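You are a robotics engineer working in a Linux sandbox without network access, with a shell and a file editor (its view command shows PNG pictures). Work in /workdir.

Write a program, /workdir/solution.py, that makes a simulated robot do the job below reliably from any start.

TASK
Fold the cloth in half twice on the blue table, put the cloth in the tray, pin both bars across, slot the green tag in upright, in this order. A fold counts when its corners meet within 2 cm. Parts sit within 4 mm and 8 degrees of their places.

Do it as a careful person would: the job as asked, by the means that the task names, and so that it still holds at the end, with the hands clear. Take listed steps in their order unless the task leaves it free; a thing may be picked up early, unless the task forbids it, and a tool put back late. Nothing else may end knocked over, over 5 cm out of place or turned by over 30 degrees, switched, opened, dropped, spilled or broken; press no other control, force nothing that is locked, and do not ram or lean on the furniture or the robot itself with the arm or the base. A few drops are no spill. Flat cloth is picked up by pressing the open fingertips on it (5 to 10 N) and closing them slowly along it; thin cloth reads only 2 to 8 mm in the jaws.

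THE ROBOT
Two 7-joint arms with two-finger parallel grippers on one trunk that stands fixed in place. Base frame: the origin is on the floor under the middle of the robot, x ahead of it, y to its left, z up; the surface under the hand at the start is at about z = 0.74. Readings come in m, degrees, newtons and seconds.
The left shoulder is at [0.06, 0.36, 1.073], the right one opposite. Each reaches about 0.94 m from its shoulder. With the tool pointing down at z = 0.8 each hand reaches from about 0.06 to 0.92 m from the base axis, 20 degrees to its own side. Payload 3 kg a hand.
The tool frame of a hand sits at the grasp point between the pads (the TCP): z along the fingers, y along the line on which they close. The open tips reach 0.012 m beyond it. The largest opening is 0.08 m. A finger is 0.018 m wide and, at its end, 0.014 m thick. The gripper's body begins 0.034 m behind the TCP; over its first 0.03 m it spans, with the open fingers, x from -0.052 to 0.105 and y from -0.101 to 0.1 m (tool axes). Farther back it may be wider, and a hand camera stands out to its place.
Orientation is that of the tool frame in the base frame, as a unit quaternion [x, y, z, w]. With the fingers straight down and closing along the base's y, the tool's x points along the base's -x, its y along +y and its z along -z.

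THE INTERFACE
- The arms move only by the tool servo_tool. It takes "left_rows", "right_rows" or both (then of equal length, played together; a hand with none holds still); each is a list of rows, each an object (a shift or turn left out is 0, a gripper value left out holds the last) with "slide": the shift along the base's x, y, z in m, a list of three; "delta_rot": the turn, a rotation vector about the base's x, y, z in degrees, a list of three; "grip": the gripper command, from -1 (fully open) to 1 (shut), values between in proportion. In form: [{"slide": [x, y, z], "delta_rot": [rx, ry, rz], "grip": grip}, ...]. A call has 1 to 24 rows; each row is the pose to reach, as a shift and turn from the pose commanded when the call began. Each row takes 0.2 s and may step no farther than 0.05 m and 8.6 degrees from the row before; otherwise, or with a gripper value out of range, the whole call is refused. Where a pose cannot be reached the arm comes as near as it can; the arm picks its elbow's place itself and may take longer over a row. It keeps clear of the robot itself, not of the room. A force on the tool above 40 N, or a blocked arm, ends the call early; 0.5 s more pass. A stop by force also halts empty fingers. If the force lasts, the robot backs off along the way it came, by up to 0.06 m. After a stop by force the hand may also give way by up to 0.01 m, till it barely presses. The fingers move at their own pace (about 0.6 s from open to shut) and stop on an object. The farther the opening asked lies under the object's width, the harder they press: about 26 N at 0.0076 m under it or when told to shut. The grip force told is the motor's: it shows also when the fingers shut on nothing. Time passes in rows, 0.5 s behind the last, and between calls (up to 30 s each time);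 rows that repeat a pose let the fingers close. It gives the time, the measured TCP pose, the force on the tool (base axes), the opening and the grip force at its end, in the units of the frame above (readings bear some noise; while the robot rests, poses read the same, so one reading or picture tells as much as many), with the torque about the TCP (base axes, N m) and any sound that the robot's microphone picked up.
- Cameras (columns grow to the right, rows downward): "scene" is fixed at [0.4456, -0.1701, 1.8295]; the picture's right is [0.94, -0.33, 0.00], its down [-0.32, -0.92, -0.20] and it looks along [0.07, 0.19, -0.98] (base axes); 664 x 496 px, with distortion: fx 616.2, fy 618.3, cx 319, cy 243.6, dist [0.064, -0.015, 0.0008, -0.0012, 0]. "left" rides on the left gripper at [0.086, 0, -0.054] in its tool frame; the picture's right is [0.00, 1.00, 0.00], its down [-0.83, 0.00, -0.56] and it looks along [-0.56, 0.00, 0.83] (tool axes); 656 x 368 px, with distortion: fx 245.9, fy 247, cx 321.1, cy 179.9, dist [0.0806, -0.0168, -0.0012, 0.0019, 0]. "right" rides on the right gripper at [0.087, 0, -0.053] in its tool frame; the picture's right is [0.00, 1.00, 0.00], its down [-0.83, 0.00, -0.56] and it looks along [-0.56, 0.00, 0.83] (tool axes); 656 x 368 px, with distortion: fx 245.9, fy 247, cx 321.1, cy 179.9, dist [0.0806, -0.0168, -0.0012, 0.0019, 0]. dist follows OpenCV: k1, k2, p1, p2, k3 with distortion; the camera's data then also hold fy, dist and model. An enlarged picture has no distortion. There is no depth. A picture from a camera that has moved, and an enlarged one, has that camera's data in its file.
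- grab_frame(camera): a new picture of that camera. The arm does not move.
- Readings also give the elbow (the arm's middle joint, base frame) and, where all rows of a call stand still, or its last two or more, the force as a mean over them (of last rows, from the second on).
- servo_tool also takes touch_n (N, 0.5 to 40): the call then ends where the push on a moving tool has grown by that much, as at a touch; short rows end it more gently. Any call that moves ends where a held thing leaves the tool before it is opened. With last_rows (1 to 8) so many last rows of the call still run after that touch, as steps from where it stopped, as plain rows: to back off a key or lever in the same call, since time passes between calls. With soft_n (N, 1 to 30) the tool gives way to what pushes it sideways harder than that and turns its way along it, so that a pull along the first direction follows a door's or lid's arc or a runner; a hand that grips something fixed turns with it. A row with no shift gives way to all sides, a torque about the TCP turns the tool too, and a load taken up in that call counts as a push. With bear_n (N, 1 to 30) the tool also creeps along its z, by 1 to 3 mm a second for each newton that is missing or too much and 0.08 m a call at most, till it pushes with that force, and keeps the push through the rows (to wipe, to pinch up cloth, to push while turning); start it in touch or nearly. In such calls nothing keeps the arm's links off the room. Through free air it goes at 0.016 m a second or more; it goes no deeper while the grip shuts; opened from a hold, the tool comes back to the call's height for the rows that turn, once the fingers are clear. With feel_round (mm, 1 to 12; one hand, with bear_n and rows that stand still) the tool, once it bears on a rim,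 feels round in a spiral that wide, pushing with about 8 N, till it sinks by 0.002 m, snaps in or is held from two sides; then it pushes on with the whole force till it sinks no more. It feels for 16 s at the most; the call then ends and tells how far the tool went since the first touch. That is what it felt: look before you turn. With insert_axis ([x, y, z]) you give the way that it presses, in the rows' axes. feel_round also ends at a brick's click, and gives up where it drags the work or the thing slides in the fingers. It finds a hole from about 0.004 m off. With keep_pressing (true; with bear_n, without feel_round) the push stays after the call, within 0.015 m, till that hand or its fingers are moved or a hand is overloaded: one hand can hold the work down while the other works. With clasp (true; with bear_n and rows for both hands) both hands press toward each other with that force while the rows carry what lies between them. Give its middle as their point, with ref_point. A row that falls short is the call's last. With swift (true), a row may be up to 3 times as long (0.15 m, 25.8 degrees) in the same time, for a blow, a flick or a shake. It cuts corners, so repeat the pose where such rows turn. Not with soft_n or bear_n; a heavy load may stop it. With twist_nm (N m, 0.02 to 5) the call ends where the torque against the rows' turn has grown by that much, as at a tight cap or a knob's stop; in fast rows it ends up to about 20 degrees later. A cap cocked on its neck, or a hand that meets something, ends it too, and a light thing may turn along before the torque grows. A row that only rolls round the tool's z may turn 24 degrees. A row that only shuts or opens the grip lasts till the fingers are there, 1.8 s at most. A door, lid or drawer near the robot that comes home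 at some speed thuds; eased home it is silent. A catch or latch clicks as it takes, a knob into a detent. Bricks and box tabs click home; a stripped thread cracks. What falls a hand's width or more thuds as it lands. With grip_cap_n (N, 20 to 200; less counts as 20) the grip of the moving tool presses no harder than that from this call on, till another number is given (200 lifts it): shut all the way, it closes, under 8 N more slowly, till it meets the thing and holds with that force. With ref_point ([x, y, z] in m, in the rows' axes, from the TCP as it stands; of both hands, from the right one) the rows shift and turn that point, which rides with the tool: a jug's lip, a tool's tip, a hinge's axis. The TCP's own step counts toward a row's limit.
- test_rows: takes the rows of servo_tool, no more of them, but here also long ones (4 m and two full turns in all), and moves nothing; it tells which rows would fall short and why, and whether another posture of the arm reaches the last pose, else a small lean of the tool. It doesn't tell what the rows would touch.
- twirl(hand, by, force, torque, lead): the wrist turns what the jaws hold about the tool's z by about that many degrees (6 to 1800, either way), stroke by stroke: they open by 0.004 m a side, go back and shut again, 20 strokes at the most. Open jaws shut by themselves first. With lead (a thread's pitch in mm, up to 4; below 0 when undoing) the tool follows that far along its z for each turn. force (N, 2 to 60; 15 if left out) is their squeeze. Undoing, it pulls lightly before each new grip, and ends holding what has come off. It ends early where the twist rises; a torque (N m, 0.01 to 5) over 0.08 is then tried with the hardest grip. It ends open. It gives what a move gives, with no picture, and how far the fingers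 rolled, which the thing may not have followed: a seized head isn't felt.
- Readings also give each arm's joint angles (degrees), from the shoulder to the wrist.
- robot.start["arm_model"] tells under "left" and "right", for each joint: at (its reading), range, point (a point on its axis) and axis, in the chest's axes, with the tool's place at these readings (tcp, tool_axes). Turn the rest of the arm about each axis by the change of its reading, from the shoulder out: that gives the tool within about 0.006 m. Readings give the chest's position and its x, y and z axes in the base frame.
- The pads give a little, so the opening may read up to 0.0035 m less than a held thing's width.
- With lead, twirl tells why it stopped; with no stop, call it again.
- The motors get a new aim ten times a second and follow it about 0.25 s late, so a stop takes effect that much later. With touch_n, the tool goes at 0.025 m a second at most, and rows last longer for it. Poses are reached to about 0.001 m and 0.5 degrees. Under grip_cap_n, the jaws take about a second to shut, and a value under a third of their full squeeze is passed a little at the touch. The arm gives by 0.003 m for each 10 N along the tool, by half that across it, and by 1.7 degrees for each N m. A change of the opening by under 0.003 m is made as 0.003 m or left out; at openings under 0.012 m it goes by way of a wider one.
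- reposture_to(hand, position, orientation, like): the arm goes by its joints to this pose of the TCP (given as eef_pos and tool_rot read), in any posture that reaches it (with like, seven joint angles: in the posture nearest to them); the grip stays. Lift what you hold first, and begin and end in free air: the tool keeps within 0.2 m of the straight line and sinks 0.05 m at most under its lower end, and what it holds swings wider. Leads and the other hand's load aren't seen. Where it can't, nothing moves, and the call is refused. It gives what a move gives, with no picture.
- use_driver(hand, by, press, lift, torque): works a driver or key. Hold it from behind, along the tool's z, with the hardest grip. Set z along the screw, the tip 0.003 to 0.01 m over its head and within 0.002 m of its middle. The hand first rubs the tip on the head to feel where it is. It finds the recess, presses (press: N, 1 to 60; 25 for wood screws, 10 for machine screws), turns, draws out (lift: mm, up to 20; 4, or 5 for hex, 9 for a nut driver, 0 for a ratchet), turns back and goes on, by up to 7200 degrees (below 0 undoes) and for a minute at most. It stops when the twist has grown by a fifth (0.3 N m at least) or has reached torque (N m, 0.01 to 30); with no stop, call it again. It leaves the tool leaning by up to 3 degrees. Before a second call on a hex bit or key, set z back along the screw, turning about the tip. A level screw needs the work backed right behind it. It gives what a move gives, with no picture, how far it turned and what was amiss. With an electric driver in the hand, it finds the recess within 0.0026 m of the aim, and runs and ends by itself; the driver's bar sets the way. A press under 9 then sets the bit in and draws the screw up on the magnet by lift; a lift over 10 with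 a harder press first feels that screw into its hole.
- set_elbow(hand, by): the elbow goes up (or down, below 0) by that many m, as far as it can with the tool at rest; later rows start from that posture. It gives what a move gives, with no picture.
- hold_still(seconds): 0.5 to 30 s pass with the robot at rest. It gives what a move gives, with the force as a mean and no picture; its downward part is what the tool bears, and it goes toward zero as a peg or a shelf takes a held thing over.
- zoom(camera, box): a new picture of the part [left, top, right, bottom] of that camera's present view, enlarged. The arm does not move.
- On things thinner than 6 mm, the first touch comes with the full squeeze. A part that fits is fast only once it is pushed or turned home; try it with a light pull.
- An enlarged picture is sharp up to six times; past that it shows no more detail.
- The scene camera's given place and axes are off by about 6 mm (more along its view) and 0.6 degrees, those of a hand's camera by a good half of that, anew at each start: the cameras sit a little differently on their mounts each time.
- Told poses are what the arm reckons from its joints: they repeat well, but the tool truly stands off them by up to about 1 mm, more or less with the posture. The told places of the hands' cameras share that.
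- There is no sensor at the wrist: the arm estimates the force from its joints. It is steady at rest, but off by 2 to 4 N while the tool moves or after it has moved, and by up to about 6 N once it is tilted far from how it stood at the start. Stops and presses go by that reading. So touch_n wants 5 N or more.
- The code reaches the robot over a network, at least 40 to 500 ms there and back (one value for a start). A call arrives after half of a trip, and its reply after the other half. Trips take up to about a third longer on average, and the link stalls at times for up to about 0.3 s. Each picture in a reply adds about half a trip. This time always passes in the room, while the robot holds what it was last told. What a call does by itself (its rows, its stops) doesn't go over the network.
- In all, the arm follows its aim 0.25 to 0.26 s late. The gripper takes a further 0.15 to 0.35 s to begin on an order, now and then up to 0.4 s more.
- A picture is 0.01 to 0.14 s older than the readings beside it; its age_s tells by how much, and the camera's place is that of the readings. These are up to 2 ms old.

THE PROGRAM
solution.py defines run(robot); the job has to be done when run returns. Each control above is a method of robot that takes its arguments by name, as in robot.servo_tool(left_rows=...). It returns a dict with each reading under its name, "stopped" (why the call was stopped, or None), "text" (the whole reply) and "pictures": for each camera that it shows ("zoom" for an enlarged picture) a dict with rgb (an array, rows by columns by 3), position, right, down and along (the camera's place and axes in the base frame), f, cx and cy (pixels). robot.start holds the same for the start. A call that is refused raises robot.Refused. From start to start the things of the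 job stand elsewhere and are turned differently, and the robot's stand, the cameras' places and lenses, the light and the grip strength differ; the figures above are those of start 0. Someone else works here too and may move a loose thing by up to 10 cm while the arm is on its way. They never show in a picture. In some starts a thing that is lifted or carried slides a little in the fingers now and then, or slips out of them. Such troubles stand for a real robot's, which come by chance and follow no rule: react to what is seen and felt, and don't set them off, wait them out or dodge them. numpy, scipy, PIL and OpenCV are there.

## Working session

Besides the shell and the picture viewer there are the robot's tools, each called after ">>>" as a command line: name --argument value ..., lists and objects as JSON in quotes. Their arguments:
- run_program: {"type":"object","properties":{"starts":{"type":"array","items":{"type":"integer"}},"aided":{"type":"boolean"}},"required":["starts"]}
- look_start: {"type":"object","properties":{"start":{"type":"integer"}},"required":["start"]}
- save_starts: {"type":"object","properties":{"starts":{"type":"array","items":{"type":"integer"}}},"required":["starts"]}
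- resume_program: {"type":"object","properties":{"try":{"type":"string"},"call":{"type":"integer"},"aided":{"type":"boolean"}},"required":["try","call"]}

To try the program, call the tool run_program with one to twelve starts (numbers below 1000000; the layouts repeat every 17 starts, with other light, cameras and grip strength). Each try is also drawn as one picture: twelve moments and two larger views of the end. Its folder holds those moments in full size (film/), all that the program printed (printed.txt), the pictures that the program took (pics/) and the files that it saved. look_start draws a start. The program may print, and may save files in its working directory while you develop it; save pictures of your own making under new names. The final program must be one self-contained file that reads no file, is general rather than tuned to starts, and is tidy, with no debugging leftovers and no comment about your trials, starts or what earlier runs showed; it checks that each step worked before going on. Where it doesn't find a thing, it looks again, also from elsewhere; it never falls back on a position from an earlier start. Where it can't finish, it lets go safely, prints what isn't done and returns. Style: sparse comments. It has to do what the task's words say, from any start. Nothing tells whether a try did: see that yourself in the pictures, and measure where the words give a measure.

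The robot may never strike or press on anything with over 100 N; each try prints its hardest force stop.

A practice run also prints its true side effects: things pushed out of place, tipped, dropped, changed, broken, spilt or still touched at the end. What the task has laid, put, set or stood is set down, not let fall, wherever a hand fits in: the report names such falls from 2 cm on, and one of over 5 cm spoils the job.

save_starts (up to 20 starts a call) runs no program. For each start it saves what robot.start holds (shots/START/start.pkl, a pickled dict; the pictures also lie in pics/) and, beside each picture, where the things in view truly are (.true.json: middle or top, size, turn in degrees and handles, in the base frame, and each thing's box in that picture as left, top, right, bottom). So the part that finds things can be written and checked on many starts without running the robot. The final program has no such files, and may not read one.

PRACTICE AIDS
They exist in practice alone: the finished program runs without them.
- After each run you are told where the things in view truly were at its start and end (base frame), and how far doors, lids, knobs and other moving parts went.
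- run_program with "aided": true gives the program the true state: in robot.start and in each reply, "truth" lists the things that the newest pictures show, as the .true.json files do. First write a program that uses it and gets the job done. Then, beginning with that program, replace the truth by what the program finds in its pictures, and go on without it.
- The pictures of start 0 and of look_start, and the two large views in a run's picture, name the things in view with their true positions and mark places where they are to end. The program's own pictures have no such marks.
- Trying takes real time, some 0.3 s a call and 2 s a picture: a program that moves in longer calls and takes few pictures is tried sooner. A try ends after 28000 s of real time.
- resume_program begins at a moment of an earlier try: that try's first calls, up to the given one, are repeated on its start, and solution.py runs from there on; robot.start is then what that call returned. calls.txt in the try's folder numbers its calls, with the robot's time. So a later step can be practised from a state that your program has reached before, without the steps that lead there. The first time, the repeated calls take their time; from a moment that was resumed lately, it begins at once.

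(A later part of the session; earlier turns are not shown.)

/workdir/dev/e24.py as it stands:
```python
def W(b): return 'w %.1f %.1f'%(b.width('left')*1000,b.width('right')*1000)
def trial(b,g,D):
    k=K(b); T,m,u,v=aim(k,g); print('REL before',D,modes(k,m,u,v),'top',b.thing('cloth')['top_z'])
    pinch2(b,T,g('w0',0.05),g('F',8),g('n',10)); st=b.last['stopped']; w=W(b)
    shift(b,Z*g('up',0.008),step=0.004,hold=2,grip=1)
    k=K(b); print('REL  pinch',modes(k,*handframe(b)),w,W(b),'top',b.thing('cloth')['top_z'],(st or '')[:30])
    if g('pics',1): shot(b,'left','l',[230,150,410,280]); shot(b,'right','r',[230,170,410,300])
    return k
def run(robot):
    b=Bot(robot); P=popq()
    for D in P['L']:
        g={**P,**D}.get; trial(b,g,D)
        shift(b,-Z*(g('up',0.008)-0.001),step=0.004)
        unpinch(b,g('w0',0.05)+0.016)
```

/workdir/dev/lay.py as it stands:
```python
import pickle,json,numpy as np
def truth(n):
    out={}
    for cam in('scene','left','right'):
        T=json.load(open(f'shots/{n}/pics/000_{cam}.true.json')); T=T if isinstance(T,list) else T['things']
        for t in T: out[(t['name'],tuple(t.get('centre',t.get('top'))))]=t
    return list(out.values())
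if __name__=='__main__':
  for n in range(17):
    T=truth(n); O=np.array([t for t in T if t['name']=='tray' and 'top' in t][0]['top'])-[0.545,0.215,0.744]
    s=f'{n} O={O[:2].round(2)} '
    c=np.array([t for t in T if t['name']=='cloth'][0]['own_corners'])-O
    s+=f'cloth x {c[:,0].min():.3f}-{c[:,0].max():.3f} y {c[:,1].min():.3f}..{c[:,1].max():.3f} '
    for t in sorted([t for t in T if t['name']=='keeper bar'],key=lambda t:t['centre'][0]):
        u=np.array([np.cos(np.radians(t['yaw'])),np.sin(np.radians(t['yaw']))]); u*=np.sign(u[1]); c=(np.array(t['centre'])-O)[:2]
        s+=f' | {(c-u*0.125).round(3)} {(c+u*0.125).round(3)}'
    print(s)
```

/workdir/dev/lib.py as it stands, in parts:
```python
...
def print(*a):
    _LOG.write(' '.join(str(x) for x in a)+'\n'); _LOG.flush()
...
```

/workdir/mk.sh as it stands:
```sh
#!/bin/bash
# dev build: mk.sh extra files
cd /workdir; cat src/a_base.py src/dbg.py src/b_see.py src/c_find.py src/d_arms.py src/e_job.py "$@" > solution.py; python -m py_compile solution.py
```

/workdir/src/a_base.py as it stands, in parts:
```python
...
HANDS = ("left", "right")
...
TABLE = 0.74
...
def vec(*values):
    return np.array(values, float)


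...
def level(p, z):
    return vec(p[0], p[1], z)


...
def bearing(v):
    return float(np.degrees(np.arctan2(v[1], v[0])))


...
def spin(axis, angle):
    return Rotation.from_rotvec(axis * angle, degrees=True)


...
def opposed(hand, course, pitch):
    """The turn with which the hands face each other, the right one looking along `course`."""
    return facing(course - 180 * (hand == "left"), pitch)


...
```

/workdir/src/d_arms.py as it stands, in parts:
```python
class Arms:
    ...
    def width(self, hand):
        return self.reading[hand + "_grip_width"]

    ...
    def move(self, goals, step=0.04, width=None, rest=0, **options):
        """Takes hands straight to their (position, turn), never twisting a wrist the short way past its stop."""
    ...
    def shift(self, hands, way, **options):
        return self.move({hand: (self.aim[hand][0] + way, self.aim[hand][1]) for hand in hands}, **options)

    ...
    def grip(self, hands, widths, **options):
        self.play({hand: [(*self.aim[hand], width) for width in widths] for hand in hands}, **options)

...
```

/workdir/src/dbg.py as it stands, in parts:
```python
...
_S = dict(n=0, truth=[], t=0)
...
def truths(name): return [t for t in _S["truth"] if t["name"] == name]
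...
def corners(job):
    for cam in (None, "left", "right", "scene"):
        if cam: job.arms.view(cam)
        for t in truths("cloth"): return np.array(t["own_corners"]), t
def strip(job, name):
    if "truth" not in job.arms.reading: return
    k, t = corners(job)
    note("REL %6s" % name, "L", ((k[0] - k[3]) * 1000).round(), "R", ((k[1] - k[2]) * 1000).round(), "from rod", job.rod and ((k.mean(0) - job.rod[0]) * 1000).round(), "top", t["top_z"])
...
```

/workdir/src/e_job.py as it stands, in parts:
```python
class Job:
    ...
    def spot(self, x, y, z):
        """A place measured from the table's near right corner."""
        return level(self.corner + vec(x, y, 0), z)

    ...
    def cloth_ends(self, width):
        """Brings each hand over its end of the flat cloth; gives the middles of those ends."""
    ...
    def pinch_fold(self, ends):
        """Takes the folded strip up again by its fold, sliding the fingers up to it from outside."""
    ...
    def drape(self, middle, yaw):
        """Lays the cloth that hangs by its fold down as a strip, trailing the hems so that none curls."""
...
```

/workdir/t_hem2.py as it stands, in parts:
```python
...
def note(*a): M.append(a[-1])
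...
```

```bash
cd /workdir && cat > t_old.py <<'E'
import glob,re,sys,numpy as np
def P(l):
    m=re.search(r'x (.*?) \| u (.*?) \| L (.*?) \| GAP (\d+)',l); return np.array([[float(v) for v in m[i].split()] for i in (1,2,3)]), int(m[4])
f=lambda a:" ".join("%4.0f"%v for v in a)
for d in sorted(sum([glob.glob('runs/%s*'%a) for a in sys.argv[1:]],[])):
    L=open(d+'/log.txt').read().split('\n'); cur={};n=0
    for l in L:
        m=re.search(r'REL (\w+)',l)
        if not m: continue
        k=m[1]
        if k=='C' and '|' in l: cur={'C':P(l)[0]}; n+=1
        elif not cur: continue
        elif k=='back': cur['b']=[float(v) for v in re.findall(r'-?[\d.]+',l.split('back')[1])]
        elif k=='hover': cur['h']=P(l)[0]
        elif k=='miss': cur['m']=float(l.split('miss')[1].split()[0])
        elif k=='laid' and 'h' in cur and 'm' in cur:
            la,g=P(l); h=cur['h']; C=cur['C']
            over=cur['m']-9
            print(d[5:].replace('start','s').ljust(8),n,'Lb',f(h[2,:2]),'Cx',f(C[0,:2]),'meas %4.0f'%cur['b'][1],'hx',f(h[0]),'hem meas %4.0f'%(cur['m']+cur['b'][1]),'| true BI-front after over %4.0f'%(h[0,1]+over-h[0,2:].mean()),'| laid BO,BI-front',f(la[0,:2]-la[0,2:].mean()),'G',g); cur={}
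E
python3 t_old.py 095 096
```

```text
095_s25  1 Lb  131  150 Cx  -41  -35 meas  -40 hx  -38  -32    5   11 hem meas    6 | true BI-front after over   -3 | laid BO,BI-front    0    1 G 15
095_s28  1 Lb  132  152 Cx  -38  -32 meas  -38 hx  -41  -34    2    9 hem meas    3 | true BI-front after over   -7 | laid BO,BI-front    3    3 G 16
095_s28  2 Lb  137  154 Cx  -28  -27 meas  -28 hx  -24  -23   -9  -14 hem meas  -13 | true BI-front after over   -5 | laid BO,BI-front    4   -2 G 9
095_s30  1 Lb  135  151 Cx  -30  -25 meas  -29 hx  -28  -17   -7   -2 hem meas   -6 | true BI-front after over    1 | laid BO,BI-front    2    4 G 17
095_s30  2 Lb  134  153 Cx  -28  -25 meas  -30 hx  -25  -19    7    9 hem meas    6 | true BI-front after over    0 | laid BO,BI-front   -1   -6 G 10
095_s31  1 Lb  132  152 Cx  -39  -33 meas  -40 hx  -41  -31   -7   -4 hem meas   -7 | true BI-front after over   -2 | laid BO,BI-front    4    4 G 14
095_s32  1 Lb  132  151 Cx  -42  -35 meas  -39 hx  -38  -33  -13  -11 hem meas  -15 | true BI-front after over   -6 | laid BO,BI-front   -3  -13 G 19
095_s36  1 Lb  135  154 Cx  -29  -19 meas  -28 hx  -24  -20    5   10 hem meas    6 | true BI-front after over   -3 | laid BO,BI-front   -6    0 G 13
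095_s46  1 Lb  137  151 Cx  -23  -16 meas  -21 hx  -18  -12   -8   -6 hem meas   -8 | true BI-front after over   -0 | laid BO,BI-front    4   -6 G 15
095_s46  2 Lb  134  153 Cx  -27  -22 meas  -28 hx  -27  -16   26   35 hem meas   30 | true BI-front after over    2 | laid BO,BI-front    5    7 G 15
096_s51  1 Lb  138  151 Cx  -31  -25 meas  -26 hx  -30  -24  -14  -12 hem meas  -14 | true BI-front after over   -8 | laid BO,BI-front    0   -8 G 17
096_s51  2 Lb  134  153 Cx  -25  -22 meas  -26 hx  -26  -23    4    7 hem meas    4 | true BI-front after over   -7 | laid BO,BI-front   -4  -17 G 20
096_s52  1 Lb  118  136 Cx  -32  -34 meas  -33 hx  -31  -33   -2    6 hem meas    1 | true BI-front after over  -10 | laid BO,BI-front    2   -7 G 14
096_s53  1 Lb  134  151 Cx  -38  -35 meas  -38 hx  -39  -35  -13   -9 hem meas  -11 | true BI-front after over   -6 | laid BO,BI-front   10    0 G 23
096_s54  1 Lb  136  152 Cx  -26  -17 meas  -23 hx  -21  -21  -10   -7 hem meas  -10 | true BI-front after over   -9 | laid BO,BI-front    2   -8 G 17
096_s54  2 Lb  134  153 Cx  -29  -26 meas  -29 hx  -32  -29  -15  -11 hem meas  -13 | true BI-front after over   -9 | laid BO,BI-front    4   -1 G 14
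096_s55  1 Lb  136  152 Cx  -31  -21 meas  -24 hx  -31  -20  -12   -9 hem meas  -10 | true BI-front after over   -5 | laid BO,BI-front    3   -8 G 20
096_s57  1 Lb  133  150 Cx  -38  -34 meas  -37 hx  -40  -36  -12   -9 hem meas  -11 | true BI-front after over   -8 | laid BO,BI-front   15    4 G 30
096_s57  2 Lb  131  152 Cx  -24  -26 meas  -26 hx  -25  -27   13   13 hem meas   12 | true BI-front after over  -11 | laid BO,BI-front    6  -11 G 19
096_s57  3 Lb  132  153 Cx  -31  -30 meas  -32 hx  -30  -29   -3   -8 hem meas   -5 | true BI-front after over   -6 | laid BO,BI-front    8   -8 G 17
096_s58  1 Lb  137  152 Cx  -33  -29 meas  -30 hx  -31  -27  -11   -7 hem meas   -8 | true BI-front after over   -5 | laid BO,BI-front  -18   -0 G 22
096_s58  2 Lb  152  152 Cx  -24   -9 meas  -18 hx  -17   -1   10   12 hem meas   36 | true BI-front after over   34 | laid BO,BI-front   -6   -8 G 16
096_s59  1 Lb  132  150 Cx  -38  -36 meas  -39 hx  -41  -39   -0    2 hem meas   -0 | true BI-front after over  -10 | laid BO,BI-front    3   -5 G 12
096_s59  2 Lb  135  153 Cx  -35  -33 meas  -34 hx  -29  -27  -18  -14 hem meas  -16 | true BI-front after over   -2 | laid BO,BI-front    7    6 G 15
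096_s60  1 Lb  132  153 Cx  -27  -19 meas  -27 hx  -29  -21    2    8 hem meas    4 | true BI-front after over   -3 | laid BO,BI-front  -22    8 G 34
096_s60  2 Lb  135  154 Cx  -23  -14 meas  -24 hx  -22  -13   13   12 hem meas   12 | true BI-front after over    1 | laid BO,BI-front  -28  -18 G 29
096_s60  3 Lb  149  159 Cx  -25  -12 meas  -26 hx  -31  -11   16   13 hem meas   15 | true BI-front after over    7 | laid BO,BI-front  -20  -30 G 33
096_s60  4 Lb  147  157 Cx  -25  -14 meas  -26 hx  -18    9   19   15 hem meas   16 | true BI-front after over   25 | laid BO,BI-front  -26  -26 G 31
096_s61  1 Lb  131  152 Cx  -29  -24 meas  -33 hx  -30  -25   -0    4 hem meas   -2 | true BI-front after over   -5 | laid BO,BI-front   10    7 G 17
096_s61  2 Lb  132  151 Cx  -25  -24 meas  -28 hx  -25  -26   11   10 hem meas    6 | true BI-front after over  -11 | laid BO,BI-front   -5   -7 G 11
096_s65  1 Lb  131  151 Cx  -41  -40 meas  -42 hx  -36  -35  -11   -8 hem meas  -10 | true BI-front after over   -2 | laid BO,BI-front   16    4 G 23
096_s65  2 Lb  131  152 Cx  -27  -27 meas  -28 hx  -26  -25   12    6 hem meas    6 | true BI-front after over   -9 | laid BO,BI-front    2  -14 G 18
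096_s65  3 Lb  131  152 Cx  -28  -29 meas  -28 hx  -28  -28   28   20 hem meas   19 | true BI-front after over  -14 | laid BO,BI-front    4  -14 G 19
096_s66  1 Lb  132  150 Cx  -39  -34 meas  -40 hx  -34  -31    5   11 hem meas    7 | true BI-front after over   -1 | laid BO,BI-front    4    4 G 16
096_s66  2 Lb  132  151 Cx  -29  -30 meas  -31 hx  -29  -31  -12  -14 hem meas  -15 | true BI-front after over  -11 | laid BO,BI-front    5   -4 G 12
```

```bash
cd /workdir && grep -l "def trial" dev/*.py; sed -n '/def trial/,/^def [a-z]*(b/p' dev/lay.py dev/c.py dev/f.py dev/h.py 2>/dev/null | head -60; cat dev/queue.txt | head; cat res.sh; ls runs | head -80 | tr '\n' ' '
```

```text
dev/e24.py

#!/bin/bash
for d in $(ls -d /workdir/runs/* | tail -${1:-1}); do echo $d; grep -E "${2:-PARAMS|REL|real}" $d/log.txt | cut -c1-220; done
002_start0 003_start0 004_start0 005_start0 006_start0 007_start0 008_start0 009_start0 010_start0 011_start0 012_start0 013_start0 014_start0 015_start0 016_start0 017_start0 018_start0 019_start0 020_start0 021_start0 022_start0 023_start0 024_start0 025_start0 025_start1 025_start2 026_start0 027_start0 028_start0 029_start0 030_start0 031_start0 032_start0 033_start0 034_start0 035_start0 036_start0 036_start17 037_start17 038_start0 039_start0 040_start0 040_start17 041_start17 042_start17 043_start17 044_start17 045_start17 046_start17 047_start17 048_start17 049_start17 050_start17 051_start0 051_start2 052_start0 053_start0 054_start0 055_start0 056_start0 057_start0 058_start0 059_start0 060_start0 061_start10 061_start13 061_start15 061_start16 061_start2 061_start29 061_start3 061_start4 061_start8 061_start9 062_start10 062_start13 062_start2 062_start26 062_start4 062_start42 
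```

```bash
cd /workdir && sed -n '/def trial/,$p' dev/e24.py | head -30; grep -hE "PARAMS" runs/0[2-5]*/log.txt | grep -iE "yaw|obl|tilt|dx|off" | cut -c1-150 | head -30
```

```text
def trial(b,g,D):
    k=K(b); T,m,u,v=aim(k,g); print('REL before',D,modes(k,m,u,v),'top',b.thing('cloth')['top_z'])
    pinch2(b,T,g('w0',0.05),g('F',8),g('n',10)); st=b.last['stopped']; w=W(b)
    shift(b,Z*g('up',0.008),step=0.004,hold=2,grip=1)
    k=K(b); print('REL  pinch',modes(k,*handframe(b)),w,W(b),'top',b.thing('cloth')['top_z'],(st or '')[:30])
    if g('pics',1): shot(b,'left','l',[230,150,410,280]); shot(b,'right','r',[230,170,410,300])
    return k
def run(robot):
    b=Bot(robot); P=popq()
    for D in P['L']:
        g={**P,**D}.get; trial(b,g,D)
        shift(b,-Z*(g('up',0.008)-0.001),step=0.004)
        unpinch(b,g('w0',0.05)+0.016)
PARAMS {'cap': 40, 'inset': 0.06, 'lift': 0.19, 'run': 0.2, 'w0': 0.07, 'dy': 0.005, 'tilt': -20}
PARAMS {'tilt': -10, 'skip': 1, 'e': 0.125, 'a': 0.025, 'lift': 0.135, 'run': 0.15}
PARAMS {'r': 0.008, 'pr': -5, 'pl': -6, 'F': 9, 'l': 0.104, 'lays': [{}, {'tilt': 14}, {'tilt': -14}, {'tx': [0, 0.2, 0.45, 1], 'xs': [0, 0.005, 0.04,
```

```bash
cd /workdir && sed -n 1,40p dev/e24.py | cut -c1-260 | head -24; for d in runs/03[4-9]* runs/04[0-2]*; do echo "== $d"; grep -E "PARAMS|REL (before| pinch)" $d/log.txt | cut -c1-170 | head -8; done 2>/dev/null | head -70
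```

```text
def W(b): return 'w %.1f %.1f'%(b.width('left')*1000,b.width('right')*1000)
def trial(b,g,D):
    k=K(b); T,m,u,v=aim(k,g); print('REL before',D,modes(k,m,u,v),'top',b.thing('cloth')['top_z'])
    pinch2(b,T,g('w0',0.05),g('F',8),g('n',10)); st=b.last['stopped']; w=W(b)
    shift(b,Z*g('up',0.008),step=0.004,hold=2,grip=1)
    k=K(b); print('REL  pinch',modes(k,*handframe(b)),w,W(b),'top',b.thing('cloth')['top_z'],(st or '')[:30])
    if g('pics',1): shot(b,'left','l',[230,150,410,280]); shot(b,'right','r',[230,170,410,300])
    return k
def run(robot):
    b=Bot(robot); P=popq()
    for D in P['L']:
        g={**P,**D}.get; trial(b,g,D)
        shift(b,-Z*(g('up',0.008)-0.001),step=0.004)
        unpinch(b,g('w0',0.05)+0.016)
== runs/034_start0
PARAMS {'full': 1}
== runs/035_start0
PARAMS {'full': 1}
== runs/036_start0
PARAMS {'full': 1, 'w1': 0.075, 'n1': 12, 'oL': -0.004, 'oR': -0.008}
== runs/036_start17
PARAMS {'full': 1, 'pr': -10, 'r': 0}
== runs/037_start17
PARAMS {'lays': [{'zend': 0.757}, {'roll': 20, 'zend': 0.764}, {'run': 0.15, 'drag': 0.05}, {'run': 0.24, 'drag': 0, 'pw': 2}, {'roll': 12, 'zend': 0.758}]}
== runs/038_start0
PARAMS {'e': 0.03}
== runs/039_start0
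PARAMS {'e': 0.018, 'r0': 4, 'short': 0.038}
== runs/040_start0
PARAMS {'full': 1, 'r': -0.009}
== runs/040_start17
PARAMS {'full': 1, 'comb': 1, 'r': -0.005, 'l': 0.112}
== runs/041_start17
PARAMS {'s': [0.018, 0.024, 0.012]}
REL before [[-3, 363, 3], [-1, 5, 3], [1, -5, 1], [3, 354, 1]] GAP 367
REL before [[-3, 363, 3], [-1, 4, 3], [1, -4, 1], [3, 355, 1]] GAP 367
REL before [[-4, 334, 3], [10, -7, 27], [-10, 7, 1], [4, 326, 1]] GAP 341
== runs/042_start17
PARAMS {'L': [{'r': 0}, {'r': 0.015}, {'r': 0.015, 'F': 14}, {'r': 0, 'F': 14}, {'r': 0.015, 'w0': 0.065}, {'r': 0.015, 'w0': 0.04}]}
REL before {'r': 0} splay  -0 a  -4 t  -2 | delta   0 e   0 s   9 | u -2 len 179 top 0.755
REL  pinch splay   4 a  -6 t  -3 | delta   6 e   2 s   8 | u -1 len 160 w 2.9 8.1 z [np.float64(0.7565), np.float64(0.7558)] top 0.767 
REL before {'r': 0.015} splay   0 a  -6 t  -3 | delta   0 e   1 s   9 | u -3 len 178 top 0.756
REL  pinch splay  13 a  -6 t  -3 | delta   6 e   1 s   9 | u -13 len 161 w 4.9 8.7 z [np.float64(0.7564), np.float64(0.7561)] top 0.765 
REL before {'r': 0.015, 'F': 14} splay   0 a  -5 t  -3 | delta   0 e   1 s   8 | u -3 len 178 top 0.756
REL  pinch splay   8 a -10 t  -0 | delta   8 e   7 s  14 | u -20 len 154 w 8.1 3.8 z [np.float64(0.7563), np.float64(0.7546)] top 0.766 
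REL before {'r': 0, 'F': 14} splay  -0 a -10 t  -0 | delta   0 e   7 s  13 | u -5 len 175 top 0.759
```

```bash
cd /workdir && cat > dev/s1.py <<'E'


TESTS = {0: (0, 0), 1: (8, 0), 2: (-8, 0), 3: (16, 0), 4: (-16, 0), 5: (0, 3), 6: (0, -3), 7: (0, 6), 8: (0, -6), 9: (25, 0), 10: (-25, 0), 11: (0, 0)}
def true_ends(job, width):
    k, t = corners(job); k = k[np.argsort(-k[:, 1])]
    if width > 0.2: ends = {"left": k[:2].mean(0), "right": k[2:].mean(0)}
    else: ends = {"left": k[:2].mean(0) - 0.062 * X, "right": k[2:].mean(0) - 0.062 * X}
    job.cloth = (ends["left"] + ends["right"]) / 2, bearing(ends["left"] - ends["right"]) - 90
    return ends
def run(robot):
    import os
    job = Job(robot); arms = job.arms; _S["truth"] = robot.start["truth"]
    start = int(open("/workdir/dev/cur.txt").read()) if 0 else None
    t = truths("blue table")[0]; job.corner = level(vec(*t["top"]) - vec(0.299, 0.665, 0), TABLE)
    key = pick(robot); th, d = TESTS[key]; note("REL PARAMS", key, th, d)
    ends = true_ends(job, 0.26); course = job.cloth[1] + 90
    arms.move({h: (level(ends[h], 0.86), opposed(h, course, 5)) for h in HANDS}, width=0.04)
    inward = {"left": vec(-0.03, d / 1000, 0), "right": vec(0.03, 0.002 + d / 1000, 0)}
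    arms.move({hand: (level(ends[hand] + spin(Z, course).apply(inward[hand]), TABLE + 0.022), opposed(hand, course + th, 5)) for hand in HANDS}, step=0.025, width=0.04)
    for hand in HANDS: arms.shift([hand], -0.014 * Z, step=0.002, touch_n=5)
    arms.grip(HANDS, [0.04, 0.04, *np.linspace(0.04, 0, 9), 0, 0], bear_n=5, grip_cap_n=40)
    strip(job, "pinched")
    arms.move({h: (arms.aim[h][0] + 0.03 * Z, opposed(h, course, 5)) for h in HANDS}, step=0.012)
    arms.shift(HANDS, 0.10 * Z, step=0.012); strip(job, "lifted"); note("REL w", arms.width("left"), arms.width("right"))
    job.drape(job.spot(0.23, 0.22, TABLE), 0)
    job.pinch_fold(job.cloth_ends(0.13)); strip(job, "lifted")
    job.drape(job.spot(0.1, 0.22, TABLE), 0)
def pick(robot):
    import fcntl
    with open("/workdir/dev/count.txt", "r+") as f:
        fcntl.flock(f, fcntl.LOCK_EX); n = int(f.read() or 0); f.seek(0); f.write(str(n + 1)); f.truncate()
    return n
E
echo 0 > dev/count.txt; ./mk.sh dev/s1.py
```

```text
(no output)
```

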